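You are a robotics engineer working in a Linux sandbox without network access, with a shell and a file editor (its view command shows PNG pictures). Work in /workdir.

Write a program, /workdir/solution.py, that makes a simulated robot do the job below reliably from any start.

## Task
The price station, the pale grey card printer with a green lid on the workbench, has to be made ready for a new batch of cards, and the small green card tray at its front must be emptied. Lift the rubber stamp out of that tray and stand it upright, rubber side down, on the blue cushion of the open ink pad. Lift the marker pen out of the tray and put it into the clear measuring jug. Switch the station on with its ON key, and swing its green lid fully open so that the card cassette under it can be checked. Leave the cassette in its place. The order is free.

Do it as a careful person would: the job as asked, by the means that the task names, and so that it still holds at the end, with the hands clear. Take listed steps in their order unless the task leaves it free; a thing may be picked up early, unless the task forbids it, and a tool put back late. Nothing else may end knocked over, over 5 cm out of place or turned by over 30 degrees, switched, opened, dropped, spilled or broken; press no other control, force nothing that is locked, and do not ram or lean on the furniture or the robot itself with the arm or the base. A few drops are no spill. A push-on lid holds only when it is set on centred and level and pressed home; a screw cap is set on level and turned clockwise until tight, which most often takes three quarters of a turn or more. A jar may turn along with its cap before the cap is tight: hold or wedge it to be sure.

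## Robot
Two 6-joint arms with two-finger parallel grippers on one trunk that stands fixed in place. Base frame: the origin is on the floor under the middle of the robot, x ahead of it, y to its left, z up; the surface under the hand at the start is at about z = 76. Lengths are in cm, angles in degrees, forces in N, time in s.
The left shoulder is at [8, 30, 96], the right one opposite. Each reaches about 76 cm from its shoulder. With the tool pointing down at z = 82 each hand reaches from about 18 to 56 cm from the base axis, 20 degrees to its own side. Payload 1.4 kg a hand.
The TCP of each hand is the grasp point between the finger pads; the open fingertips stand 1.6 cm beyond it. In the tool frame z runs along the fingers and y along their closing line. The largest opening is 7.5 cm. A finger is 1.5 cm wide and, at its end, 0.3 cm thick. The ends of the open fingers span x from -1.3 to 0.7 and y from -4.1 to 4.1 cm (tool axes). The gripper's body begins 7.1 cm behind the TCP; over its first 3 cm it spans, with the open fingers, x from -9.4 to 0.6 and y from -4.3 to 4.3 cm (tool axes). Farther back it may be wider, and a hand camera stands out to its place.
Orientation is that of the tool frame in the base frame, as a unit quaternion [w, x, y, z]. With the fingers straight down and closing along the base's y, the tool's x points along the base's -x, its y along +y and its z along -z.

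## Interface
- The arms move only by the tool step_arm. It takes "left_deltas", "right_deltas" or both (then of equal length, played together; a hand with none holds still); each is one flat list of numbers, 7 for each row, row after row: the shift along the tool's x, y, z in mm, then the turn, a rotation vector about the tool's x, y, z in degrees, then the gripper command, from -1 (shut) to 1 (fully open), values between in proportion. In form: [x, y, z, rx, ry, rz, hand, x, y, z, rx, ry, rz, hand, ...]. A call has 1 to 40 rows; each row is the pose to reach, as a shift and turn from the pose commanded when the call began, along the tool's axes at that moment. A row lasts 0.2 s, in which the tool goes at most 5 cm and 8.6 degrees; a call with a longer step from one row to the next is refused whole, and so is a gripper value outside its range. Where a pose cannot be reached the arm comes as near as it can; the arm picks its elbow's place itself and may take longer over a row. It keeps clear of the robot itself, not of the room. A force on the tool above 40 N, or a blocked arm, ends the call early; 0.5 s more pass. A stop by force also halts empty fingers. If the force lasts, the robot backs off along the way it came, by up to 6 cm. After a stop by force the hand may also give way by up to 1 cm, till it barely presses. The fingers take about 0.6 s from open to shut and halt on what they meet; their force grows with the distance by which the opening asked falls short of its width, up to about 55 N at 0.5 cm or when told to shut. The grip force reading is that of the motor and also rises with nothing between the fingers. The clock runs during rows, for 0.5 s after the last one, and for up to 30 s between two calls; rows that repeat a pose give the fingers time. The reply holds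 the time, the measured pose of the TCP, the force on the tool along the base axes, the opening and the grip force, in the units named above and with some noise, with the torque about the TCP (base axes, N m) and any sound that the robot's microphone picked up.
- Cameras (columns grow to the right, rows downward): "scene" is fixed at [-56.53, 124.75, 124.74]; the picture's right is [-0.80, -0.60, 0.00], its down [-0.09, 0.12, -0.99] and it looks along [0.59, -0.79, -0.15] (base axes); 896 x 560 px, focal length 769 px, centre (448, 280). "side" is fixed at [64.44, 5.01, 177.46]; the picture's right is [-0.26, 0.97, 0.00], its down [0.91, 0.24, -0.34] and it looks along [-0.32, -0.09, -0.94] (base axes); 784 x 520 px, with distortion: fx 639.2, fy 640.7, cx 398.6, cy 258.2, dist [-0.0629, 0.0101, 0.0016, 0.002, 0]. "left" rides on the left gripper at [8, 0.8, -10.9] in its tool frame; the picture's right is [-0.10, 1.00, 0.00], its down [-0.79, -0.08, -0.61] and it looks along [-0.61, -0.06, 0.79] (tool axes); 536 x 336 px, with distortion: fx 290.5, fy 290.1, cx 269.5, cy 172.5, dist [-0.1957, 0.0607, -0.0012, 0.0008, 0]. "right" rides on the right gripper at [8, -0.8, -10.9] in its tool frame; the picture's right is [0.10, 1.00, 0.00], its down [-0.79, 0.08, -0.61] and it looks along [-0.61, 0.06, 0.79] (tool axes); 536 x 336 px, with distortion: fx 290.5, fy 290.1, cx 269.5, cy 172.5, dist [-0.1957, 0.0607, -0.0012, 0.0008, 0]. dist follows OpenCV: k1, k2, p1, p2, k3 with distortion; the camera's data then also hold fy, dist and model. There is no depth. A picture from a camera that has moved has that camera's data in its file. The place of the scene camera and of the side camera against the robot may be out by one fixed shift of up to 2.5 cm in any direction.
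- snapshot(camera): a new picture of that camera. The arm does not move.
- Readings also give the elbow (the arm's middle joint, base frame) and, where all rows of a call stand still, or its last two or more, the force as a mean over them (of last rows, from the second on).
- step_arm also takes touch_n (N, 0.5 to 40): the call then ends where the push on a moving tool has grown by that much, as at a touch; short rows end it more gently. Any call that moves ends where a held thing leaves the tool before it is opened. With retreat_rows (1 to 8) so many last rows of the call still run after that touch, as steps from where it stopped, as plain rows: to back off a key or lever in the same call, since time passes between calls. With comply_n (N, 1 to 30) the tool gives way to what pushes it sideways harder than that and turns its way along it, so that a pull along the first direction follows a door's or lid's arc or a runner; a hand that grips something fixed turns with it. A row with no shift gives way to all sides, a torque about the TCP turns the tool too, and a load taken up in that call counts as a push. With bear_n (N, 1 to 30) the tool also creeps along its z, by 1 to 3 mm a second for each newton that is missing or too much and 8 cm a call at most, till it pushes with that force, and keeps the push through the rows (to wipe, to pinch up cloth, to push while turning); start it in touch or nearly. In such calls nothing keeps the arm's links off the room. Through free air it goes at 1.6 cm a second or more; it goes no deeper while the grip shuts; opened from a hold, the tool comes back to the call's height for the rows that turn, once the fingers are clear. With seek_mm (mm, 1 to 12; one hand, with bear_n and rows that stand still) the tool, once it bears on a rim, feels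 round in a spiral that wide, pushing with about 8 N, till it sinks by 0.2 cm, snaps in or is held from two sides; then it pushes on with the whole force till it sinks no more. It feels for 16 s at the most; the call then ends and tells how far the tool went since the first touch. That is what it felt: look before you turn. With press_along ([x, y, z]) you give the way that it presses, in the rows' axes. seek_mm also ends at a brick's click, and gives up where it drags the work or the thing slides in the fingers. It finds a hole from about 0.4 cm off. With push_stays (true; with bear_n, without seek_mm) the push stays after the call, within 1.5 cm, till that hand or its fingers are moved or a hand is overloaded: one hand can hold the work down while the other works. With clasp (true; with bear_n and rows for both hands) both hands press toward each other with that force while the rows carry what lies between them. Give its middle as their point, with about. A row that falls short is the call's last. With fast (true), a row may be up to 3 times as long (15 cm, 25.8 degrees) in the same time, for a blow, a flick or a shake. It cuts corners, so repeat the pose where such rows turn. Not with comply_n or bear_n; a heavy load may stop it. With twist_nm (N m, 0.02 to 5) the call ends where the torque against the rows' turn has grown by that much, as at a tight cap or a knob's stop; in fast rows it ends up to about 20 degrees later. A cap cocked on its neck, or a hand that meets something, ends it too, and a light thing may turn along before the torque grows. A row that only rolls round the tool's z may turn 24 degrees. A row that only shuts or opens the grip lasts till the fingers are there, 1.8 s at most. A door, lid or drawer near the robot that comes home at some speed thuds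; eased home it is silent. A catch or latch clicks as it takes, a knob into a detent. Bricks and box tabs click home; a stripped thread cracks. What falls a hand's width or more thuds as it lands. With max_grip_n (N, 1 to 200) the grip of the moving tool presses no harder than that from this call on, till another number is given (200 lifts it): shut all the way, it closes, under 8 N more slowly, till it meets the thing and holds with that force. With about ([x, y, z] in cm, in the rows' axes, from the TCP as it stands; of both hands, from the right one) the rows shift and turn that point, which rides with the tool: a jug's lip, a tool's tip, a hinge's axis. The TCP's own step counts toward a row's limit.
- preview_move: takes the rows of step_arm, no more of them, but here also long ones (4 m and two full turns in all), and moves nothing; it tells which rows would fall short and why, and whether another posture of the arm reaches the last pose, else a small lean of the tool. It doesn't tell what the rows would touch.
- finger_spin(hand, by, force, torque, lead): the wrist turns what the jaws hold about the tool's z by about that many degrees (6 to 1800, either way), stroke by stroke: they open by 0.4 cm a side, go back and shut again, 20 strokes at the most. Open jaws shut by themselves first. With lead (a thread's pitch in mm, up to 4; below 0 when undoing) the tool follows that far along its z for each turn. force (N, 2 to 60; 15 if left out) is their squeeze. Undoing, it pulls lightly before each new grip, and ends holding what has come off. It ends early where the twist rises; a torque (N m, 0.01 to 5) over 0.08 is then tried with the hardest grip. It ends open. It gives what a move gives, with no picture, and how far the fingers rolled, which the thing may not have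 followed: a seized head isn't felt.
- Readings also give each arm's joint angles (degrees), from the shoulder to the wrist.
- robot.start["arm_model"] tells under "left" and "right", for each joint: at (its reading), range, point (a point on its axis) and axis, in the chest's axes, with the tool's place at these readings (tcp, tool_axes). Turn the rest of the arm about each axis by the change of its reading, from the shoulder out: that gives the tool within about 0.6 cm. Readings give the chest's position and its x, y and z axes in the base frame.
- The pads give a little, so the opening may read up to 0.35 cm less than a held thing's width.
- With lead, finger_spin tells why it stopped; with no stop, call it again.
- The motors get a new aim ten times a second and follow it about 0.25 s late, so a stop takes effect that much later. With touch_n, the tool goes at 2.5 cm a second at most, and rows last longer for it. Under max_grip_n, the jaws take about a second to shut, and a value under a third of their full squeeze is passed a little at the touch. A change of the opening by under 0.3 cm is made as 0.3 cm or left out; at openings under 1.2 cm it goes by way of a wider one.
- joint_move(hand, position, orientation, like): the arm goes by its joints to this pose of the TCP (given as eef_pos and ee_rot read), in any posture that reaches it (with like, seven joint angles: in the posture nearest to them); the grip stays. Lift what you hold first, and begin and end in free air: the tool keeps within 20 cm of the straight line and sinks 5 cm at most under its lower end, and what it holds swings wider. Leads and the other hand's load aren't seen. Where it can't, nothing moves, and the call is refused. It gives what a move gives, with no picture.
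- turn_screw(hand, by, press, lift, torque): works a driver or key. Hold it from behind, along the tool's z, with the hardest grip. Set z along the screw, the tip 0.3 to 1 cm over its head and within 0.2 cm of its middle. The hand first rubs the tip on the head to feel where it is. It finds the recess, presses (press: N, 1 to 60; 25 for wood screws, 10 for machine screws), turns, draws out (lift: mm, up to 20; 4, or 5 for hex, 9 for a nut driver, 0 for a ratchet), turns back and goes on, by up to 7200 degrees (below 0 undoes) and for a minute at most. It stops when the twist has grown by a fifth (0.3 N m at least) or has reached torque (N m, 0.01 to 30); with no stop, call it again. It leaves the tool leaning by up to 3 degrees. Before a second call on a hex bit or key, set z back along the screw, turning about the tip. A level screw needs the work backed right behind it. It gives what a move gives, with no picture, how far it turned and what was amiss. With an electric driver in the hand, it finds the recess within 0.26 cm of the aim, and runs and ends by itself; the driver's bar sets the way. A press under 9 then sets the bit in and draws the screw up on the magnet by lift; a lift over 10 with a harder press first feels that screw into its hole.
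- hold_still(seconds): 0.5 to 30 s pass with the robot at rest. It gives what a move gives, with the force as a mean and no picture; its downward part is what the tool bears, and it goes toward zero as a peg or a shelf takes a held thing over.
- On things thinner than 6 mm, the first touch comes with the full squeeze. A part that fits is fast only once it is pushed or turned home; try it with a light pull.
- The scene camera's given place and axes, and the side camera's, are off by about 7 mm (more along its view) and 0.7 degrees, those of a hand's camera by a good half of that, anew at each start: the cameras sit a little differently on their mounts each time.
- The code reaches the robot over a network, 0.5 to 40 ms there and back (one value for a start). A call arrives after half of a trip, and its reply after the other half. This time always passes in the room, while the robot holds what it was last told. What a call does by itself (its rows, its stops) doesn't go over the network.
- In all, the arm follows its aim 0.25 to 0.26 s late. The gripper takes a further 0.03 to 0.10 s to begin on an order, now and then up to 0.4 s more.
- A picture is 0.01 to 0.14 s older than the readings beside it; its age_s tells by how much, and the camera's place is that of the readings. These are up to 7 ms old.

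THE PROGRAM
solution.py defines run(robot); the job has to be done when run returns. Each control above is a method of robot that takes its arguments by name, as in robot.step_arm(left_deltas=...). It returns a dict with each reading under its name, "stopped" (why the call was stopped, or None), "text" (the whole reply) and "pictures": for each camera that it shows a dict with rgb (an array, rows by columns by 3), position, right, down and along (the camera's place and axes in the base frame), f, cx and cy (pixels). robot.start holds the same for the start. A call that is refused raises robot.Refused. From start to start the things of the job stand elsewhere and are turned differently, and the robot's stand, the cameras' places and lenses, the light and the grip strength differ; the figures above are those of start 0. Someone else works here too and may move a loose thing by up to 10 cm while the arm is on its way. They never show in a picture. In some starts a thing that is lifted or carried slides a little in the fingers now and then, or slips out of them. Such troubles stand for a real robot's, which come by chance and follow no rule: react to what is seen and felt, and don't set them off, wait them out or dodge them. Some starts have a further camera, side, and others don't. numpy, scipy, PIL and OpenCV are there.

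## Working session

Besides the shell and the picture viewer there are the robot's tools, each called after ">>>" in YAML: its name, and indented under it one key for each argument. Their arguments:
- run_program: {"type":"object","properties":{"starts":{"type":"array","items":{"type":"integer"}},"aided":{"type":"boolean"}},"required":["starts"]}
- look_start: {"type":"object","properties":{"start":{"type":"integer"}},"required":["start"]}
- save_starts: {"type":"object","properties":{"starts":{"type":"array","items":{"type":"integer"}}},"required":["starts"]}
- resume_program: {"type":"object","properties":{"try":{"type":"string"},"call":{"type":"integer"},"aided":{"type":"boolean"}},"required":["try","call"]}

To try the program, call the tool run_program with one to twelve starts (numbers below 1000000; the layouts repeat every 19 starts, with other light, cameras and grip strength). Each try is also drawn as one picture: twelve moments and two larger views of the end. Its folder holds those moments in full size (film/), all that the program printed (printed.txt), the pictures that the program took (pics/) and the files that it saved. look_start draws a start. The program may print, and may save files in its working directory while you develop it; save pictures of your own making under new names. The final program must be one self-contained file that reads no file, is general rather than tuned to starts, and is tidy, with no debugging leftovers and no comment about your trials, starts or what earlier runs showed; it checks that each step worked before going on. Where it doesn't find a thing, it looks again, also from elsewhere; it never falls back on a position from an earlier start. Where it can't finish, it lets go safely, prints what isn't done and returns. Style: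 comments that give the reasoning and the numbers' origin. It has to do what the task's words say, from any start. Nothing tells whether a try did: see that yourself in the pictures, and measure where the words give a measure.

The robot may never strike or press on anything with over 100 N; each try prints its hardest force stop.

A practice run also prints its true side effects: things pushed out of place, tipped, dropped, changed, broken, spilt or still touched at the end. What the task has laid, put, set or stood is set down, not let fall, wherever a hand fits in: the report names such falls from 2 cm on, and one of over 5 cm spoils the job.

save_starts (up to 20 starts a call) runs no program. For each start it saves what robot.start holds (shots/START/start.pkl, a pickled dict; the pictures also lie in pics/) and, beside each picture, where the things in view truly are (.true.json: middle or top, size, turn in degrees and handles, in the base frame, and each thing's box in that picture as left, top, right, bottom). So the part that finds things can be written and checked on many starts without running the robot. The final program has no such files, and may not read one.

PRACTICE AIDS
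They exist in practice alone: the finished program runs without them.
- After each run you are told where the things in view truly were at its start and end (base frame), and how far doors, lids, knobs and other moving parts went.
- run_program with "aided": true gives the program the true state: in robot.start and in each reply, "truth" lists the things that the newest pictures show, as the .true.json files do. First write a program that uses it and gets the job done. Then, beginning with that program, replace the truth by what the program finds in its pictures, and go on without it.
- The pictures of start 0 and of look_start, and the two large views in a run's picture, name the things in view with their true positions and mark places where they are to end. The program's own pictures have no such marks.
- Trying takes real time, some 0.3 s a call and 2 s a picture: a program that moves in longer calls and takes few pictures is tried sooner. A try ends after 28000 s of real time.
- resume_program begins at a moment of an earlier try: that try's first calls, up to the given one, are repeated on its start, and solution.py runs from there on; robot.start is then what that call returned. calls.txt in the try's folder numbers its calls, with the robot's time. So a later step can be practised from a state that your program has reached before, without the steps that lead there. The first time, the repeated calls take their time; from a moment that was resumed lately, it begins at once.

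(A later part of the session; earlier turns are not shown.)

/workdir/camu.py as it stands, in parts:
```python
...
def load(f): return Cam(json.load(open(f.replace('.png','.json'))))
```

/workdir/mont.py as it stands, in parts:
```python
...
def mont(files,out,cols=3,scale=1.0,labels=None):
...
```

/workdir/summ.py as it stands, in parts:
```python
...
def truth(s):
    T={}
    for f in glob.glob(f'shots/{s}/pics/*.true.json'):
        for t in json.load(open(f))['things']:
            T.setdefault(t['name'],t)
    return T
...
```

```bash
cd /workdir && cat kin.py camu.py vis0.py && cat dev/exp3.py
```

```text
import numpy as np, pickle
from scipy.spatial.transform import Rotation as Rot
def rot(axis,deg):
    a=np.asarray(axis,float); n=np.linalg.norm(a)
    if n<1e-9: return np.eye(3)
    x,y,z=a/n; t=np.radians(deg); K=np.array([[0,-z,y],[z,0,-x],[-y,x,0]])
    return np.eye(3)+np.sin(t)*K+(1-np.cos(t))*K@K
class Kin:
    def __init__(s,start,hand):
        m=start['arm_model'][hand]; k=[0,1,3,4,5,6]
        c=np.array(start['chest position']); A=np.array(start['chest axes']).T
        s.at=np.array(m['at'])[k]; s.rng=np.array(m['range'])[k]
        s.pt=np.array(m['point'])[k]@A.T+c; s.ax=np.array(m['axis'])[k]@A.T
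        s.ax/=np.linalg.norm(s.ax,axis=1)[:,None]
        s.tcp=A@np.array(m['tcp'])+c; s.R=Rot.from_matrix(A@np.array(m['tool_axes']).T).as_matrix()
    def fk(s,q,full=False):
        R=np.eye(3); t=np.zeros(3); P=[];Ax=[]
        for i in range(6):
            P.append(R@s.pt[i]+t); Ax.append(R@s.ax[i])
            r=rot(s.ax[i],q[i]-s.at[i]); t=t+R@(s.pt[i]-r@s.pt[i]); R=R@r
        p=R@s.tcp+t
        return (p,R@s.R,np.array(P),np.array(Ax)) if full else (p,R@s.R)
    def ik(s,p,R,q0=None,it=60):
        q=np.array(s.at if q0 is None else q0,float)
        for _ in range(it):
            pp,RR,P,Ax=s.fk(q,True)
            e=np.r_[p-pp,20*Rot.from_matrix(R@RR.T).as_rotvec()]
            if np.linalg.norm(e)<0.01: break
            J=np.r_[np.cross(Ax,pp-P).T,20*Ax.T]
            dq=np.degrees(np.linalg.solve(J.T@J+0.5*np.eye(6),J.T@e))
            dq*=min(1,25/np.abs(dq).max())
            q=np.clip(q+dq,s.rng[:,0],s.rng[:,1])
        return q,np.linalg.norm(e)
    def margin(s,q): return np.minimum(q-s.rng[:,0],s.rng[:,1]-q).min()
DOWN=np.array([[-1,0,0],[0,1,0],[0,0,-1.]])
X,Y,Z=np.eye(3)
import numpy as np, json, cv2
from scipy.spatial.transform import Rotation as Rot
class Cam:
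    def __init__(s,d):
        s.p=np.array(d['position'],float); s.R=Rot.from_matrix(np.array([d['right'],d['down'],d['along']]).T).as_matrix()
        s.f=np.array([d['f'],d.get('fy',d['f'])]); s.c=np.array([d['cx'],d['cy']]); s.k=np.array(d.get('dist',[0]*5),float)
    def moved(s,v):
        import copy; c=copy.copy(s); c.p=s.p+v[:3]; c.R=Rot.from_rotvec(v[3:],degrees=True).as_matrix()@s.R; return c
    def proj(s,P):
        q=(np.asarray(P,float)-s.p)@s.R; x=q[...,0]/q[...,2]; y=q[...,1]/q[...,2]
        k1,k2,p1,p2,k3=s.k; r=x*x+y*y; g=1+r*(k1+r*(k2+r*k3))
        return np.stack([x*g+2*p1*x*y+p2*(r+2*x*x),y*g+p1*(r+2*y*y)+2*p2*x*y],-1)*s.f+s.c
    def rays(s,uv):
        K=np.array([[s.f[0],0,s.c[0]],[0,s.f[1],s.c[1]],[0,0,1]])
        n=cv2.undistortPointsIter(np.asarray(uv,float).reshape(-1,1,2),K,s.k,None,None,(3,30,1e-6)).reshape(-1,2)
        return np.c_[n,np.ones(len(n))]@s.R.T
    def onz(s,uv,z):
        d=s.rays(uv); return s.p+d*((z-s.p[2])/d[:,2:3])
def load(f): return Cam(json.load(open(f.replace('.png','.json'))))
import numpy as np, cv2
from scipy.spatial.transform import Rotation as Rot
from kin import *
from camu import Cam
def turn(v): return Rot.from_rotvec(v,degrees=True).as_matrix()
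def lens(cam,q):
    x=q[...,0]/q[...,2]; y=q[...,1]/q[...,2]
    k1,k2,p1,p2,k3=cam.k; r=x*x+y*y; g=1+r*(k1+r*(k2+r*k3))
    return np.stack([x*g+2*p1*x*y+p2*(r+2*x*x),y*g+p1*(r+2*y*y)+2*p2*x*y],-1)*cam.f+cam.c
def sample(img,uv):
    return cv2.remap(img,uv[...,0].astype('f4'),uv[...,1].astype('f4'),cv2.INTER_LINEAR,borderMode=cv2.BORDER_REPLICATE)
def grey(pic): return cv2.GaussianBlur(pic['rgb'].astype('f4')@np.array([.3,.5,.2],'f4'),(0,0),0.7)
def edges(img,uv,n,reach):
    t=np.arange(-reach-1,reach+1.01,0.5); tang=n[:,::-1]*[1,-1]
    pr=sum(sample(img,uv[:,None]+t[None,:,None]*n[:,None]+k*tang[:,None]) for k in(-1,0,1))/3
    g=(pr[:,2:]-pr[:,:-2]); tt=t[1:-1]
    sc=g*np.exp(-0.5*(tt/reach)**2)
    sc=np.where((g>=np.roll(g,1,1))&(g>=np.roll(g,-1,1)),sc,0)
    i=sc[:,1:-1].argmax(1)+1; k=np.arange(len(uv))
    a,b,c=g[k,i-1],g[k,i],g[k,i+1]
    return tt[i]+0.5*np.clip(0.5*(a-c)/np.minimum(a-2*b+c,-1e-6),-1,1),np.where(sc[k,i]>0,b,0)/(pr[k,i+1]+20)
def box(x0,x1,y0,y1,z0,z1): return np.array([(x,y,z) for x in(x0,x1) for y in(y0,y1) for z in (z0,z1)],float)
def ring(x,y,z,r,n=20):
    a=np.arange(n)*2*np.pi/n; return np.c_[x+r*np.cos(a),y+r*np.sin(a),np.full(n,z)]
def tool(r,h): return np.array(r[h+'_eef_pos']),Rot.from_quat(np.roll(r[h+'_ee_rot'],-1)).as_matrix()
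def run(robot):
    LOG=[]
    st=robot.start
    last=[st]
    TR={t['name']:t for t in st['truth']}
    K=(np.array(TR['price station lid']['centre'])+[-6.8,0,0])*[1,1,0]
    cmd={h:[np.array(st[h+'_eef_pos']),Rot.from_quat(np.roll(st[h+'_ee_rot'],-1)).as_matrix()] for h in('left','right')}
    grip={'left':1,'right':1}
    def go(h,p,R,g=None,**kw):
        p=np.array(p,float); p0,R0=cmd[h]
        if g is not None: grip[h]=g
        d=R0.T@(p-p0)*10; rv=Rot.from_matrix(R0.T@R).as_rotvec(degrees=True)
        n=int(max(np.linalg.norm(d)/25,np.linalg.norm(rv)/6,2))+1
        rows=[]
        for i in range(1,n+1): rows+=list(d*i/n)+list(rv*i/n)+[grip[h]]
        rows+=rows[-7:]
        r=robot.step_arm(**{h+'_deltas':[float(x) for x in rows]},**kw); last[0]=r; cmd[h]=[p,R]
        if r['stopped']: print(r['stopped'])
        return r
    def snap(c):
        r=robot.snapshot(camera=c); LOG.append((c,r['pictures'][c],last[0],TR)); return r
    def T(tilt,yaw=0,roll=0): return rot(Z,yaw)@rot(Y,-tilt)@rot(Z,roll)@DOWN
    go('left',cmd['left'][0]*[1,1,0]+[0,0,100],DOWN)
    go('right',[39.7,-30,100],DOWN)
    for p,R in [([-14,0,100],T(20,0)),([-6,0,100],T(25,0)),([-2,0,97],T(45,0)),([-8,-3,100],T(50,10,40)),([-8,-4,99],T(60,20,80)),([-3,0,96],T(70,0,90)),([-8,0,100],T(40,0,0)),([-8,4,99],T(60,-15,-70)),([-10,0,102],T(30,0,0)),([-14,-6,100],T(25,70,-60)),([-12,-8,100],T(15,40,0)),([-20,-10,100],T(15,20,0)),([-14,0,100],T(20,0))]:
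        go('right',K+p,R); snap('right')
    go('right',[30,-34,102],T(5,0)); snap('right')
    go('left',[30,30,104],T(5,0)); snap('left')
    for p,R in [([-18,22,106],T(25,-45)),([-14,12,104],T(35,-45)),([-10,8,102],T(45,-40)),([-14,6,101],T(45,-55,40)),([-20,8,101],T(35,-60,60)),([-20,10,102],T(20,-20)),([-12,10,102],T(55,-30,-40)),([-6,18,104],T(50,-50,-30)),([-18,22,106],T(25,-45))]:
        go('left',K+p,R); snap('left')
    pickle.dump(LOG,open('log.pkl','wb'))
```

```bash
cd /workdir && cat fitfinger.py fitst.py fitst2.py summ.py mont.py zoom.py
```

```text
from vis0 import *
import glob
from scipy.optimize import least_squares
np.set_printoptions(precision=2,suppress=True,linewidth=150)
def chain(m,w,s):
    P=np.array([(m[0],0,-1.5),(m[1],0,1.6),(m[2],0,1.6),(m[2],m[3],1.6),(m[2],m[4],m[5]),(m[2],m[6],-3.5)])
    P[:,1]=s*(P[:,1]+w/2); return P
NS=[12,4,2,10,10]
def samples(m,w):
    P=[];Q=[]
    for s in(1,-1):
        c=chain(m,w,s)
        for i,n in enumerate(NS):
            t=((np.arange(n)+.5)/n)[:,None]; p=c[i]+t*(c[i+1]-c[i]); P.append(p); Q.append(p+s*0.01*(c[i+1]-c[i]))
    return np.vstack(P),np.vstack(Q)
D=[]
for s in range(38):
    d=pickle.load(open(f'shots/{s}/start.pkl','rb'))
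    if s%19 in(2,3): continue
    D.append(('left',d['pictures']['left'],d))
for f in glob.glob('runs/004*/log.pkl'):
    L=pickle.load(open(f,'rb')); D.append(('right',L[7][1],L[7][2])); D.append(('right',L[5][1],L[5][2]))
m=np.array([-2.2,-0.6,0.55,0.3,0.7,-1,1.6]); V=np.zeros((len(D),6))
cams=[]
for h,pic,r in D:
    c=Cam(pic); p,R=tool(r,h); c.p=R.T@(c.p-p); c.R=R.T@c.R; cams.append(c)
print(cams[0].p,cams[-1].p,np.std([c.p for c in cams[:30]],0),cams[0].R,cams[-1].R)
G=[grey(d[1]) for d in D]; W=[d[2][d[0]+'_gripper_width'] for d in D]
for reach in(14,10,6,3,2,2):
    T=[]
    for c,g,w,v in zip(cams,G,W,V):
        P,Q=samples(m,w); cc=c.moved(v); uv=cc.proj(P); t=cc.proj(Q)-uv; t/=np.linalg.norm(t,axis=1)[:,None]; n=np.c_[t[:,1],-t[:,0]]
        if n[0,0]>0: n=-n
        o,st=edges(g,uv,n,reach); T.append((uv+o[:,None]*n,n,st>0.05))
    def res(x):
        r=[]
        for i,(c,w,(uv,n,ok)) in enumerate(zip(cams,W,T)):
            v=x[7+6*i:][:6]; r.append(((c.moved(v).proj(samples(x[:7],w)[0])-uv)*n).sum(1)*ok); r.append(v/[.3,.3,.3,.3,.3,.3]*.5)
        return np.concatenate(r)
    import scipy.sparse as sp
    n1=2*sum(NS)+6; S=sp.lil_matrix((n1*len(D),7+6*len(D))); S[:,:7]=1
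    for i in range(len(D)): S[n1*i:n1*i+n1,7+6*i:13+6*i]=1
    s=least_squares(res,np.r_[m,V.ravel()],jac_sparsity=S,loss='cauchy',f_scale=max(.5,reach/5),max_nfev=15); m=s.x[:7]; V=s.x[7:].reshape(-1,6)
    print(reach,m,np.median(abs(s.fun)),V.mean(0),V.std(0))
print(V[-8:],W[-8:])
from vis0 import *
import glob,sys
from scipy.optimize import least_squares
import scipy.sparse as sp
np.set_printoptions(precision=2,suppress=True,linewidth=170)
def chain(w,s):
    P=np.array([(-2.85,0,-1.5),(-.5,0,1.6),(.65,0,1.6),(.65,.28,1.6),(.65,.76,-1.09),(.65,1.76,-3.5)]); P[:,1]=s*(P[:,1]+w/2); return P
def mount(h,pic,r):
    c=Cam(pic); p,R=tool(r,h); c.p=R.T@(c.p-p); c.R=R.T@c.R; g=grey(pic); w=r[h+'_gripper_width']
    P=[];Q=[]
    for s in(1,-1):
        ch=chain(w,s)
        for i,n in enumerate([12,4,2,10,10]):
            t=((np.arange(n)+.5)/n)[:,None]; p=ch[i]+t*(ch[i+1]-ch[i]); P.append(p); Q.append(p+s*0.01*(ch[i+1]-ch[i]))
    P=np.vstack(P);Q=np.vstack(Q); v=np.zeros(3)
    for reach in (16,10,6,3,2):
        cc=c.moved(np.r_[v,0,0,0]); uv=cc.proj(P); t=cc.proj(Q)-uv; t/=np.linalg.norm(t,axis=1)[:,None]; n=np.c_[t[:,1],-t[:,0]]
        if n[0,0]>0:n=-n
        o,st=edges(g,uv,n,reach); uv=uv+o[:,None]*n; ok=st>.05
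        v=least_squares(lambda v:np.r_[((c.moved(np.r_[v,0,0,0]).proj(P)-uv)*n).sum(1)*ok,v],v,loss='cauchy',f_scale=max(.5,reach/5)).x
    return v
def gripmask(c,w,shape):
    M=np.zeros(shape,'u1')
    for s in(1,-1):
        P=np.vstack([chain(w,s),[(.65,s*(w/2+2.2),-5.5),(-6,s*w/2,-5.5),(-6,s*(w/2+2.2),-5.5)]])
        cv2.fillConvexPoly(M,cv2.convexHull(c.proj(P).astype('i4')),1)
    M[275:]=1
    return cv2.dilate(M,np.ones((9,9)))
par=dict(lx0=-1.55,lx1=1.4,ly0=0.1,ly1=4.3,lz=12.5,kr=1.3,kz=12.6,dx0=2.2,dx1=11.4,dy=6.75,dz0=13.5,dz1=13.9,sx=12.4,sy=7.1,sz0=14.4,sz1=18.1,tx=-9.6,ty=6.05,tz0=1.9,tz1=3.1,hx0=1.0,hx1=3.3,hy=2.1,hz0=13.9,hz1=14.6,px=-2.4,py=9.1,pz=2.0)
keys=list(par)
def parts(m):
    p=dict(zip(keys,m))
    return [box(p['lx0'],p['lx1'],p['ly0'],p['ly1'],p['lz'],p['lz']),box(p['lx0'],p['lx1'],-p['ly1'],-p['ly0'],p['lz'],p['lz']),ring(0,6,p['kz'],p['kr']),ring(0,-6,p['kz'],p['kr']),
      box(p['dx0'],p['dx1'],-p['dy'],p['dy'],p['dz0'],p['dz1']),box(p['hx0'],p['hx1'],-p['hy'],p['hy'],p['hz0'],p['hz1']),box(p['sx'],p['sx'],-p['sy'],p['sy'],p['sz0'],p['sz1']),
      box(p['tx'],-2.2,-p['ty'],p['ty'],p['tz0'],p['tz1']),box(p['px'],-2.2,-p['py'],p['py'],0,p['pz'])]
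def outline(c,PP,mask):
    off=0;A=[];B=[];Tt=[];H=[]
    for P in PP:
        q=(P-c.p)@c.R; H.append(cv2.convexHull((q[:,:2]/np.maximum(q[:,2:],1)).astype('f4'),returnPoints=False).ravel())
    polys=[c.proj(P[h]).astype('f4') for P,h in zip(PP,H)]
    for k,(P,h) in enumerate(zip(PP,H)):
        for a,b in zip(h,np.roll(h,-1)):
            L=np.linalg.norm(P[a]-P[b]); n=max(1,int(L/.4))
            if L<.3: continue
            for t in (np.arange(n)+.5)/n:
                p=P[a]+t*(P[b]-P[a]); q=(p-c.p)@c.R
                if q[2]<2 or abs(q[0]/q[2])>1.2 or abs(q[1]/q[2])>.8: continue
                u=c.proj(p)
                if not(3<u[0]<mask.shape[1]-4 and 3<u[1]<mask.shape[0]-4) or mask[int(u[1]),int(u[0])]: continue
                if k>3 and any(j!=k and j>3 and cv2.pointPolygonTest(polys[j],(float(u[0]),float(u[1])),True)>-2 for j in range(len(PP))): continue
                if k>=7 and p[0]>-2.3 : continue
                A.append(off+a);B.append(off+b);Tt.append(t)
        off+=len(P)
    return np.array(A),np.array(B),np.array(Tt)[:,None]
def labels(pic,c):
    hsv=cv2.cvtColor(cv2.GaussianBlur(pic['rgb'],(3,3),0),cv2.COLOR_RGB2HSV).astype(int); h,s,v=hsv.transpose(2,0,1)
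    out=[]
    for m in((h>52)&(h<80)&(s>110)&(v>25),(h<13)&(h>3)&(s>150)&(v>40)):
        n,l,st,ce=cv2.connectedComponentsWithStats(cv2.morphologyEx(m.astype('u1'),cv2.MORPH_CLOSE,np.ones((5,5))))
        out.append([(st[i,4],ce[i]) for i in range(1,n) if st[i,4]>60])
    best=None
    for ag,g in out[0]:
        for ar,r in out[1]:
            G,Rr=c.onz([g,r],88.5); d=np.linalg.norm(G-Rr)
            if 2.5<d<5.5 and (best is None or ag+ar>best[0]): best=(ag+ar,g,r)
    return best
D=[]
for f in sorted(glob.glob('runs/004*/log.pkl')):
    L=pickle.load(open(f,'rb')); K=np.r_[np.array(L[0][3]['price station lid']['centre'][:2])-[6.8,0],76]
    mv={'right':mount('right',L[5][1],L[5][2]),'left':mount('left',L[17][1],L[17][2])}; print(f,mv)
    for i,(h,pic,r,_) in enumerate(L):
        if h not in mv: continue
        p,R=tool(r,h); c=Cam(pic); c.p=c.p+R@mv[h]
        ct=Cam(pic); ct.p=R.T@(c.p-p); ct.R=R.T@c.R
        mask=gripmask(ct,r[h+'_gripper_width'],pic['rgb'].shape[:2]); b=labels(pic,c)
        if b is None or i in(5,10,11,15,16,17): continue
        c.p=c.p-K; p=p-K
        def cam(v,c=c,p=p):
            cc=c.moved(np.r_[0,0,0,v[3:]]); cc.p=p+v[:3]+turn(v[3:])@(c.p-p); return cc
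        v=least_squares(lambda v:np.r_[(cam(v).proj([(0,2.2,12.5),(0,-2.2,12.5)])-[b[1],b[2]]).ravel()/2,v/[.6,.6,.6,3,3,3]],np.zeros(6)).x
        D.append(dict(f=f,i=i,h=h,cam=cam,v=v,g=grey(pic),mask=mask,pic=pic,R=R,q=r[h+'_joint angles'],p=p+K))
m0=np.array([par[k] for k in keys]); m=m0.copy(); nm=len(m)
sg=np.array([.02 if k in('tx',) else .5 for k in keys])
for it,reach in enumerate((10,8,6,4,3,2,2)):
    for d in D:
        c=d['cam'](d['v']); PP=parts(m); a,b,t=outline(c,PP,d['mask']); P=np.vstack(PP); p=P[a]+t*(P[b]-P[a]); uv=c.proj(p); tg=c.proj(p+.01*(P[b]-P[a]))-uv; tg/=np.linalg.norm(tg,axis=1)[:,None]; n=np.c_[tg[:,1],-tg[:,0]]
        o,st=edges(d['g'],uv,n,reach); ok=st>.04; d['T']=(a[ok],b[ok],t[ok],(uv+o[:,None]*n)[ok],n[ok])
    def res(x):
        P=np.vstack(parts(x[:nm])); r=[]
        for i,d in enumerate(D):
            a,b,t,uv,n=d['T']; v=x[nm+6*i:][:6]; r+=[((d['cam'](v).proj(P[a]+t*(P[b]-P[a]))-uv)*n).sum(1),v/[.6,.6,.6,3,3,3]*.5]
        return np.concatenate(r+[(x[:nm]-m0)/sg*(30 if it<2 else 1)])
    ns=[len(d['T'][0])+6 for d in D]; S=sp.lil_matrix((sum(ns)+nm,nm+6*len(D))); S[:,:nm]=1; o=0
    for i,n in enumerate(ns): S[o:o+n,nm+6*i:nm+6+6*i]=1; o+=n
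    s=least_squares(res,np.r_[m,np.concatenate([d['v'] for d in D])],jac_sparsity=S,loss='cauchy',f_scale=max(.5,reach/5),max_nfev=25,x_scale='jac'); m=s.x[:nm]
    for i,d in enumerate(D): d['v']=s.x[nm+6*i:][:6]
    print(reach,np.median(abs(s.fun)))
print(dict(zip(keys,m.round(2).tolist())))
ims=[]
for d in D:
    print(d['f'][8:16],d['i'],d['h'],d['v'],'tool',d['R'].T@d['v'][3:],np.round(d['q'])[[0,1,3,4,5,6]],len(d['T'][0]))
    im=cv2.resize(d['pic']['rgb'][...,::-1],None,fx=2,fy=2,interpolation=cv2.INTER_CUBIC); a,b,t,uv,n=d['T']; P=np.vstack(parts(m))
    for u in d['cam'](d['v']).proj(P[a]+t*(P[b]-P[a])): cv2.circle(im,tuple((u*2+.5).round().astype(int)),1,(255,0,255),-1)
    ims.append(im[:500,200:900])
from mont import mont
mont([ims[i] for i in(3,4,12,20)],'v/a.png',2)
from vis0 import *
import glob,sys
from scipy.optimize import least_squares
import scipy.sparse as sp
np.set_printoptions(precision=2,suppress=True,linewidth=170)
def chain(w,s):
    P=np.array([(-2.85,0,-1.5),(-.5,0,1.6),(.65,0,1.6),(.65,.28,1.6),(.65,.76,-1.09),(.65,1.76,-3.5)]); P[:,1]=s*(P[:,1]+w/2); return P
def mount(h,pic,r):
    c=Cam(pic); p,R=tool(r,h); c.p=R.T@(c.p-p); c.R=R.T@c.R; g=grey(pic); w=r[h+'_gripper_width']
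    P=[];Q=[]
    for s in(1,-1):
        ch=chain(w,s)
        for i,n in enumerate([12,4,2,10,10]):
            t=((np.arange(n)+.5)/n)[:,None]; p=ch[i]+t*(ch[i+1]-ch[i]); P.append(p); Q.append(p+s*0.01*(ch[i+1]-ch[i]))
    P=np.vstack(P);Q=np.vstack(Q); v=np.zeros(3)
    for reach in (16,10,6,3,2):
        cc=c.moved(np.r_[v,0,0,0]); uv=cc.proj(P); t=cc.proj(Q)-uv; t/=np.linalg.norm(t,axis=1)[:,None]; n=np.c_[t[:,1],-t[:,0]]
        if n[0,0]>0:n=-n
        o,st=edges(g,uv,n,reach); uv=uv+o[:,None]*n; ok=st>.05
        v=least_squares(lambda v:np.r_[((c.moved(np.r_[v,0,0,0]).proj(P)-uv)*n).sum(1)*ok,v],v,loss='cauchy',f_scale=max(.5,reach/5)).x
    return v
def gripmask(c,w,shape):
    M=np.zeros(shape,'u1')
    for s in(1,-1):
        P=np.vstack([chain(w,s),[(.65,s*(w/2+2.2),-5.5),(-6,s*w/2,-5.5),(-6,s*(w/2+2.2),-5.5)]])
        cv2.fillConvexPoly(M,cv2.convexHull(c.proj(P).astype('i4')),1)
    M[275:]=1
    return cv2.dilate(M,np.ones((9,9)))
par=dict(lx0=-1.55,lx1=1.4,ly0=0.1,ly1=4.3,lz=12.5,kr=1.3,kz=12.6,dx0=2.2,dx1=11.4,dy=6.75,dz0=13.5,dz1=13.9,sx=12.4,sy=7.1,sz0=14.4,sz1=18.1,tx=-9.6,ty=6.05,tz0=1.9,tz1=3.1,hx0=1.0,hx1=3.3,hy=2.1,hz0=13.9,hz1=14.6,px=-2.4,py=9.1,pz=2.0)
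keys=list(par)
def parts(m):
    p=dict(zip(keys,m))
    return [box(p['lx0'],p['lx1'],p['ly0'],p['ly1'],p['lz'],p['lz']),box(p['lx0'],p['lx1'],-p['ly1'],-p['ly0'],p['lz'],p['lz']),ring(0,6,p['kz'],p['kr']),ring(0,-6,p['kz'],p['kr']),
      box(p['dx0'],p['dx1'],-p['dy'],p['dy'],p['dz0'],p['dz1']),box(p['hx0'],p['hx1'],-p['hy'],p['hy'],p['hz0'],p['hz1']),box(p['sx'],p['sx'],-p['sy'],p['sy'],p['sz0'],p['sz1']),
      box(p['tx'],-2.2,-p['ty'],p['ty'],p['tz0'],p['tz1']),box(p['px'],-2.2,-p['py'],p['py'],0,p['pz'])]
def outline(c,PP,mask):
    off=0;A=[];B=[];Tt=[];H=[]
    for P in PP:
        q=(P-c.p)@c.R; H.append(cv2.convexHull((q[:,:2]/np.maximum(q[:,2:],1)).astype('f4'),returnPoints=False).ravel())
    polys=[c.proj(P[h]).astype('f4') for P,h in zip(PP,H)]
    for k,(P,h) in enumerate(zip(PP,H)):
        for a,b in zip(h,np.roll(h,-1)):
            L=np.linalg.norm(P[a]-P[b]); n=max(1,int(L/.4))
            if L<.3: continue
            for t in (np.arange(n)+.5)/n:
                p=P[a]+t*(P[b]-P[a]); q=(p-c.p)@c.R
                if q[2]<2 or abs(q[0]/q[2])>1.2 or abs(q[1]/q[2])>.8: continue
                u=c.proj(p)
                if not(3<u[0]<mask.shape[1]-4 and 3<u[1]<mask.shape[0]-4) or mask[int(u[1]),int(u[0])]: continue
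                if k>3 and any(j!=k and j>3 and cv2.pointPolygonTest(polys[j],(float(u[0]),float(u[1])),True)>-2 for j in range(len(PP))): continue
                if k>=7 and p[0]>-2.3 : continue
                A.append(off+a);B.append(off+b);Tt.append(t)
        off+=len(P)
    return np.array(A),np.array(B),np.array(Tt)[:,None]
def labels(pic,c):
    hsv=cv2.cvtColor(cv2.GaussianBlur(pic['rgb'],(3,3),0),cv2.COLOR_RGB2HSV).astype(int); h,s,v=hsv.transpose(2,0,1)
    out=[]
    for m in((h>52)&(h<80)&(s>110)&(v>25),(h<13)&(h>3)&(s>150)&(v>40)):
        n,l,st,ce=cv2.connectedComponentsWithStats(cv2.morphologyEx(m.astype('u1'),cv2.MORPH_CLOSE,np.ones((5,5))))
        out.append([(st[i,4],ce[i]) for i in range(1,n) if st[i,4]>60])
    best=None
    for ag,g in out[0]:
        for ar,r in out[1]:
            G,Rr=c.onz([g,r],88.5); d=np.linalg.norm(G-Rr)
            if 2.5<d<5.5 and (best is None or ag+ar>best[0]): best=(ag+ar,g,r)
    return best
D=[]
for f in sorted(glob.glob('runs/005*/log.pkl')):
    L=pickle.load(open(f,'rb')); K=np.r_[np.array(L[0][3]['price station lid']['centre'][:2])-[6.8,0],76]
    mv={'right':mount('right',L[10][1],L[10][2])*.5+.5*mount('right',L[11][1],L[11][2]),'left':mount('left',L[14][1],L[14][2])}; print(f,mv)
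    for i,(h,pic,r,_) in enumerate(L):
        if h not in mv: continue
        p,R=tool(r,h); c=Cam(pic); c.p=c.p+R@mv[h]
        ct=Cam(pic); ct.p=R.T@(c.p-p); ct.R=R.T@c.R
        mask=gripmask(ct,r[h+'_gripper_width'],pic['rgb'].shape[:2]); b=labels(pic,c)
        if b is None or i in(13,14): continue
        c.p=c.p-K; p=p-K
        def cam(v,c=c,p=p):
            cc=c.moved(np.r_[0,0,0,v[3:]]); cc.p=p+v[:3]+turn(v[3:])@(c.p-p); return cc
        v=least_squares(lambda v:np.r_[(cam(v).proj([(0,2.2,12.5),(0,-2.2,12.5)])-[b[1],b[2]]).ravel()/2,v/[.6,.6,.6,3,3,3]],np.zeros(6)).x
        D.append(dict(f=f,i=i,h=h,cam=cam,v=v,g=grey(pic),mask=mask,pic=pic,R=R,q=r[h+'_joint angles'],p=p+K))
par.update({'lx0': -1.72, 'lx1': 1.25, 'ly0': 0.12, 'ly1': 4.29, 'lz': 12.64, 'kr': 1.32, 'kz': 12.65, 'dx0': 2.82, 'dx1': 11.52, 'dy': 6.9, 'dz0': 13.5, 'dz1': 13.9, 'sx': 12.5, 'sy': 7.14, 'sz0': 14.33, 'sz1': 18.07})
m0=np.array([par[k] for k in keys]); m=m0.copy(); nm=len(m)
sg=np.array([.02 if k in('tx',) else .5 for k in keys])
for it,reach in enumerate((12,10,8,8,6,4,3,2,2)):
    for d in D:
        c=d['cam'](d['v']); PP=parts(m); a,b,t=outline(c,PP,d['mask']); P=np.vstack(PP); p=P[a]+t*(P[b]-P[a]); uv=c.proj(p); tg=c.proj(p+.01*(P[b]-P[a]))-uv; tg/=np.linalg.norm(tg,axis=1)[:,None]; n=np.c_[tg[:,1],-tg[:,0]]
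        o,st=edges(d['g'],uv,n,reach); ok=st>.04; d['T']=(a[ok],b[ok],t[ok],(uv+o[:,None]*n)[ok],n[ok])
    def res(x):
        P=np.vstack(parts(x[:nm])); r=[]
        for i,d in enumerate(D):
            a,b,t,uv,n=d['T']; v=x[nm+6*i:][:6]; r+=[((d['cam'](v).proj(P[a]+t*(P[b]-P[a]))-uv)*n).sum(1),v/[.6,.6,.6,3,3,3]*.5]
        return np.concatenate(r+[(x[:nm]-m0)/sg*(30 if it<4 else 1)])
    ns=[len(d['T'][0])+6 for d in D]; S=sp.lil_matrix((sum(ns)+nm,nm+6*len(D))); S[:,:nm]=1; o=0
    for i,n in enumerate(ns): S[o:o+n,nm+6*i:nm+6+6*i]=1; o+=n
    s=least_squares(res,np.r_[m,np.concatenate([d['v'] for d in D])],jac_sparsity=S,loss='cauchy',f_scale=max(.5,reach/5),max_nfev=25,x_scale='jac'); m=s.x[:nm]
    for i,d in enumerate(D): d['v']=s.x[nm+6*i:][:6]
    print(reach,np.median(abs(s.fun)))
print(dict(zip(keys,m.round(2).tolist())))
ims=[]
for d in D:
    print(d['f'][8:16],d['i'],d['h'],d['v'],'tool',d['R'].T@d['v'][3:],np.round(d['q'])[[0,1,3,4,5,6]],len(d['T'][0]))
    im=cv2.resize(d['pic']['rgb'][...,::-1],None,fx=2,fy=2,interpolation=cv2.INTER_CUBIC); a,b,t,uv,n=d['T']; P=np.vstack(parts(m))
    for u in d['cam'](d['v']).proj(P[a]+t*(P[b]-P[a])): cv2.circle(im,tuple((u*2+.5).round().astype(int)),1,(255,0,255),-1)
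    ims.append(im[:500,200:900])
from mont import mont
mont([ims[i] for i in(4,5,7,16)],'v/a.png',2)

pickle.dump([dict(f=d['f'],h=d['h'],v=d['v'],R=d['R'],q=d['q'],p=d['p'],n=len(d['T'][0])) for d in D],open('dev/errs.pkl','wb'))
import pickle,json,glob,sys
import numpy as np
def truth(s):
    T={}
    for f in glob.glob(f'shots/{s}/pics/*.true.json'):
        for t in json.load(open(f))['things']:
            T.setdefault(t['name'],t)
    return T
if __name__=='__main__':
  for s in (map(int,sys.argv[1:]) if len(sys.argv)>1 else range(19)):
    d=pickle.load(open(f'shots/{s}/start.pkl','rb'))
    T=truth(s)
    print('=====',s,list(d['pictures']), d['left_eef_pos'],d['right_eef_pos'],d['chest position'])
    for c in d['pictures']:
        p=d['pictures'][c]
        print('   ',c,p['position'],p['along'],p['f'],p['rgb'].shape,p.get('dist'))
    for n in ['price station','price station lid','price station power key','price station print key','rubber stamp','marker pen','measuring jug','ink pad','pad']:
        if n in T:
            t=T[n]; print('  ',n,{k:v for k,v in t.items() if k not in('name','box','moves','now')})
        else: print('  ',n,'MISSING')
    print('  others',[(n,T[n].get('centre')) for n in T if n not in ['price station','price station lid','price station power key','price station print key','rubber stamp','marker pen','measuring jug','ink pad','pad']])
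import sys,cv2,numpy as np
def mont(files,out,cols=3,scale=1.0,labels=None):
    ims=[cv2.imread(f) if isinstance(f,str) else f for f in files]
    h=max(i.shape[0] for i in ims); w=max(i.shape[1] for i in ims)
    rows=(len(ims)+cols-1)//cols
    M=np.zeros((rows*h,cols*w,3),np.uint8)
    for k,i in enumerate(ims):
        i=i.copy()
        lab=labels[k] if labels else (files[k][-28:] if isinstance(files[k],str) else str(k))
        cv2.putText(i,lab,(4,16),0,0.5,(0,255,255),1)
        M[(k//cols)*h:(k//cols)*h+i.shape[0],(k%cols)*w:(k%cols)*w+i.shape[1]]=i
    if scale!=1: M=cv2.resize(M,None,fx=scale,fy=scale,interpolation=cv2.INTER_AREA if scale<1 else cv2.INTER_CUBIC)
    cv2.imwrite(out,M)
if __name__=='__main__':
    mont(sys.argv[4:],sys.argv[1],int(sys.argv[2]),float(sys.argv[3]))
import cv2,sys,numpy as np
def zoom(im,x0,y0,x1,y1,s=4,gam=0.8,step=20):
    if isinstance(im,str): im=cv2.imread(im)
    c=im[y0:y1,x0:x1]; c=(255*(c/255.)**gam).astype('uint8')
    c=cv2.resize(c,None,fx=s,fy=s,interpolation=cv2.INTER_CUBIC)
    if step:
      for x in range(-(-x0//step)*step,x1,step):
        u=int((x-x0+.5)*s); cv2.line(c,(u,0),(u,8),(0,255,255),1); cv2.putText(c,str(x),(u-12,20),0,0.4,(0,255,255),1)
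      for y in range(-(-y0//step)*step,y1,step):
        v=int((y-y0+.5)*s); cv2.line(c,(0,v),(8,v),(0,255,255),1); cv2.putText(c,str(y),(10,v+4),0,0.4,(0,255,255),1)
    return c
if __name__=='__main__':
    a=sys.argv; cv2.imwrite('v/z.png',zoom(a[1],*map(int,a[2:7])))
```

View /workdir/start0/pics/000_side.png

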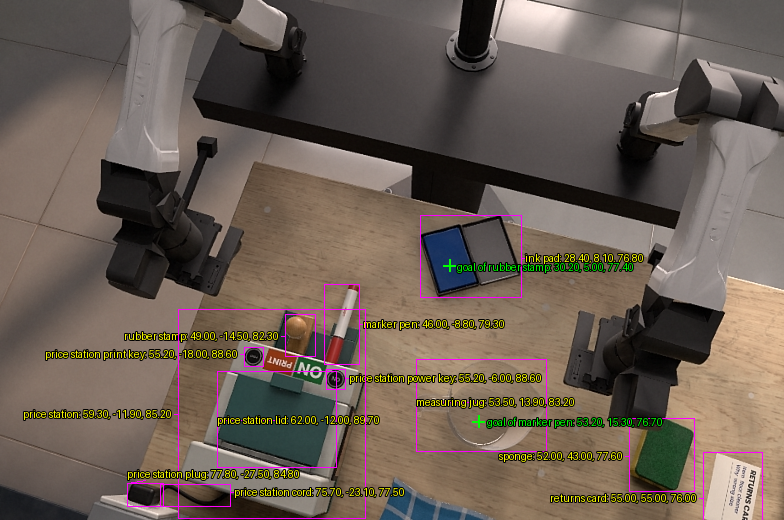

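View /workdir/start0/pics/000_scene.png

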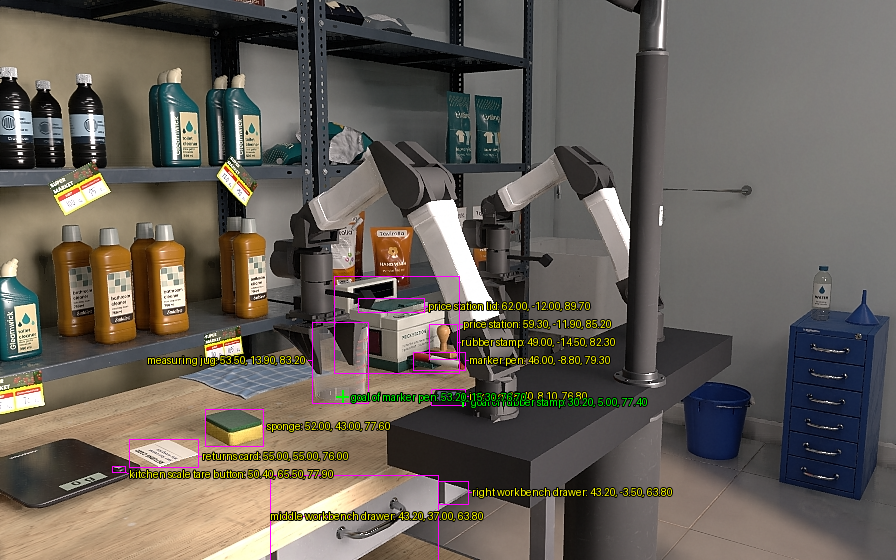

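```bash
cd /workdir && python3 - <<'E'
from summ import truth
import numpy as np
for s in range(19):
    T=truth(s)
    K=np.array(T['price station lid']['centre'][:2])-[6.8,0]
    j=T['measuring jug']; p=T['pad']; ip=T['ink pad']
    print(s,'K',K.round(1),'jug',j['centre'][:2],j.get('yaw'),'pad',{k:v for k,v in p.items() if k in('top','centre','yaw')},'case',ip['centre'][:2],ip.get('yaw'))
print(truth(0))
E
python3 - <<'E'
import sys; sys.path.insert(0,'/workdir')
import pickle,cv2
from mont import mont
L=pickle.load(open('/workdir/runs/004_start4/log.pkl','rb'))
mont([l[1]['rgb'][...,::-1] for l in L if l[0] in('left','right')],'/workdir/v/a.png',4,0.75)
E
```

```text
0 K [ 55.2 -12. ] jug [53.5, 13.9] -77.0 pad {'top': [30.2, 5.0, 77.4], 'yaw': 30.0} case [28.4, 8.1] 30.0
1 K [55.2 -7. ] jug [52.0, 33.0] 150.0 pad {'top': [32.1, 13.0, 77.4], 'yaw': 72.0} case [28.6, 14.1] 72.0
2 K [ 55.2 -12. ] jug [49.8, 27.3] 46.0 pad {'top': [29.5, 22.4, 77.4], 'yaw': 139.0} case [27.1, 19.7] 139.0
3 K [ 55.2 -12. ] jug [42.4, 22.4] -11.0 pad {'top': [30.8, -4.4, 77.4], 'yaw': 6.0} case [30.4, -0.8] 6.0
4 K [55.2 -7. ] jug [53.7, 30.3] -4.0 pad {'top': [30.9, 34.2, 77.4], 'yaw': 169.0} case [30.2, 30.6] 169.0
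5 K [ 60.2 -17. ] jug [58.3, 12.9] -25.0 pad {'top': [31.1, 13.1, 77.4], 'yaw': -75.0} case [34.6, 14.1] -75.0
6 K [ 55.2 -17. ] jug [50.1, 7.7] 1.0 pad {'top': [34.0, -6.1, 77.4], 'yaw': 92.0} case [30.4, -6.2] 92.0
7 K [ 55.2 -12. ] jug [51.8, 30.5] 6.0 pad {'top': [33.0, 22.8, 77.4], 'yaw': 31.0} case [31.1, 25.9] 31.0
8 K [ 60.2 -12. ] jug [64.0, 23.5] 87.0 pad {'top': [32.3, 19.6, 77.4], 'yaw': -136.0} case [34.8, 17.0] -136.0
9 K [ 55.2 -17. ] jug [52.8, 11.6] -2.0 pad {'top': [29.9, 25.0, 77.4], 'yaw': -180.0} case [29.9, 21.4] -180.0
10 K [ 55.2 -17. ] jug [53.8, 19.0] -67.0 pad {'top': [37.4, 19.5, 77.4], 'yaw': 98.0} case [33.8, 19.0] 98.0
11 K [ 50.2 -17. ] jug [51.5, 5.2] -112.0 pad {'top': [29.2, 5.5, 77.4], 'yaw': 150.0} case [27.4, 2.4] 150.0
12 K [ 55.2 -12. ] jug [54.2, 12.9] -82.0 pad {'top': [30.3, -1.4, 77.4], 'yaw': 142.0} case [28.1, -4.3] 142.0
13 K [ 60.2 -17. ] jug [53.0, 16.0] 151.0 pad {'top': [38.3, 39.7, 77.4], 'yaw': -171.0} case [38.8, 36.1] -171.0
14 K [ 55.2 -17. ] jug [52.9, 22.3] 157.0 pad {'top': [28.6, 31.1, 77.4], 'yaw': 151.0} case [26.9, 27.9] 151.0
15 K [ 55.2 -12. ] jug [54.3, 14.1] -7.0 pad {'top': [32.2, 15.0, 77.4], 'yaw': 72.0} case [28.8, 16.1] 72.0
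16 K [ 55.2 -12. ] jug [54.7, 22.6] -167.0 pad {'top': [34.8, 22.6, 77.4], 'yaw': 176.0} case [34.6, 19.0] 176.0
17 K [55.2 -7. ] jug [45.9, 13.6] -18.0 pad {'top': [27.1, 12.9, 77.4], 'yaw': 8.0} case [26.6, 16.5] 8.0
18 K [ 50.2 -17. ] jug [51.9, 6.3] 108.0 pad {'top': [22.0, 20.5, 77.4], 'yaw': -153.0} case [23.7, 17.3] -153.0
{'rubber stamp': {'name': 'rubber stamp', 'centre': [49.0, -14.5, 82.3], 'size': [6.2, 3.2, 7.8], 'yaw': 0.0, 'tilt': 0, 'foot_top_z': [78.4, 86.2], 'handles': [[49.0, -14.5, 84.5]], 'box': [285, 314, 315, 356]}, 'pad': {'name': 'pad', 'top': [30.2, 5.0, 77.4], 'size': [9.6, 5.8], 'yaw': 30.0}, 'marker pen': {'name': 'marker pen', 'centre': [46.0, -8.8, 79.3], 'size': [13.5, 2.0, 1.8], 'yaw': 0.0, 'tilt': 1, 'foot_top_z': [78.3, 80.3], 'box': [324, 284, 359, 364]}, 'measuring jug': {'name': 'measuring jug', 'centre': [53.5, 13.9, 83.2], 'size': [17.3, 12.0, 14.5], 'yaw': -77.0, 'tilt': 0, 'foot_top_z': [76.0, 90.5], 'handles': [[55.3, 6.0, 84.0]], 'box': [416, 359, 546, 451]}, 'price station power key': {'name': 'price station power key', 'centre': [55.2, -6.0, 88.6], 'handles': [[55.2, -6.0, 88.7]], 'moves': 'slides', 'axis': [0.0, 0.0, -1.0], 'now': -0.0, 'shut_open': [0.0, 0.2], 'box': [326, 369, 345, 389]}, 'price station lid': {'name': 'price station lid', 'centre': [62.0, -12.0, 89.7], 'handles': [[57.2, -12.0, 90.3]], 'moves': 'turns', 'axis': [0.0, 1.0, 0.0], 'pivot': [66.8, -12.0, 89.7], 'now': -0.0, 'shut_open': [0.0, 92.0], 'box': [217, 371, 336, 467]}, 'price station print key': {'name': 'price station print key', 'centre': [55.2, -18.0, 88.6], 'handles': [[55.2, -18.0, 88.7]], 'moves': 'slides', 'axis': [0.0, 0.0, -1.0], 'now': -0.0, 'shut_open': [0.0, 0.2], 'box': [244, 347, 263, 366]}, 'sponge': {'name': 'sponge', 'centre': [52.0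, 43.0, 77.6], 'corners': [[56.9, 45.2, 76.3], [48.1, 46.7, 76.3], [47.1, 40.8, 77.7], [55.9, 39.3, 78.9]], 'top_z': 79.2, 'box': [629, 418, 694, 491]}, 'middle workbench drawer': {'name': 'middle workbench drawer', 'centre': [43.2, 37.0, 63.8], 'handles': [[22.1, 37.0, 65.8]], 'moves': 'slides', 'axis': [-1.0, 0.0, 0.0], 'now': 0.0, 'shut_open': [0.0, 47.5]}, 'ink pad': {'name': 'ink pad', 'centre': [28.4, 8.1, 76.8], 'size': [11.0, 14.4, 1.6], 'yaw': 30.0, 'tilt': 0, 'foot_top_z': [76.0, 77.6], 'box': [420, 215, 521, 297]}, 'price station': {'name': 'price station', 'centre': [59.3, -11.9, 85.2], 'size': [18.2, 27.4, 18.5], 'yaw': -90.0, 'tilt': 0, 'foot_top_z': [76.0, 94.5], 'box': [178, 309, 365, 518]}, 'returns card': {'name': 'returns card', 'centre': [55.0, 55.0, 76.0], 'size': [10.0, 7.0, 0.1], 'yaw': -5.0, 'tilt': 0, 'foot_top_z': [76.0, 76.1], 'box': [703, 452, 762, 530]}, 'right workbench drawer': {'name': 'right workbench drawer', 'centre': [43.2, -3.5, 63.8], 'handles': [[22.1, -3.5, 65.8]], 'moves': 'slides', 'axis': [-1.0, 0.0, 0.0], 'now': 0.0, 'shut_open': [0.0, 47.5]}, 'price station plug': {'name': 'price station plug', 'centre': [77.8, -27.5, 84.8], 'size': [3.6, 4.0, 4.3], 'yaw': -90.0, 'tilt': 90, 'foot_top_z': [82.8, 86.8], 'box': [127, 483, 163, 506]}, 'price station cord': {'name': 'price station cord', 'centre': [75.7, -23.1, 77.5], 'corners': [[77.1, -27.2, 80.5], [73.1, -16.0, 77.6], [73.1, -16.0, 77.6], [76.0, -27.7, 77.2]], 'top_z': 81.8, 'box': [160, 484, 230, 506]}, 'kitchen scale tare button': {'name': 'kitchen scale tare button', 'centre': [50.4, 65.5, 77.9], 'handles': [[50.4, 65.5, 78.1]], 'moves': 'slides', 'axis': [0.0, 0.0, -1.0], 'now': -0.0, 'shut_open': [0.0, 0.2]}}
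```

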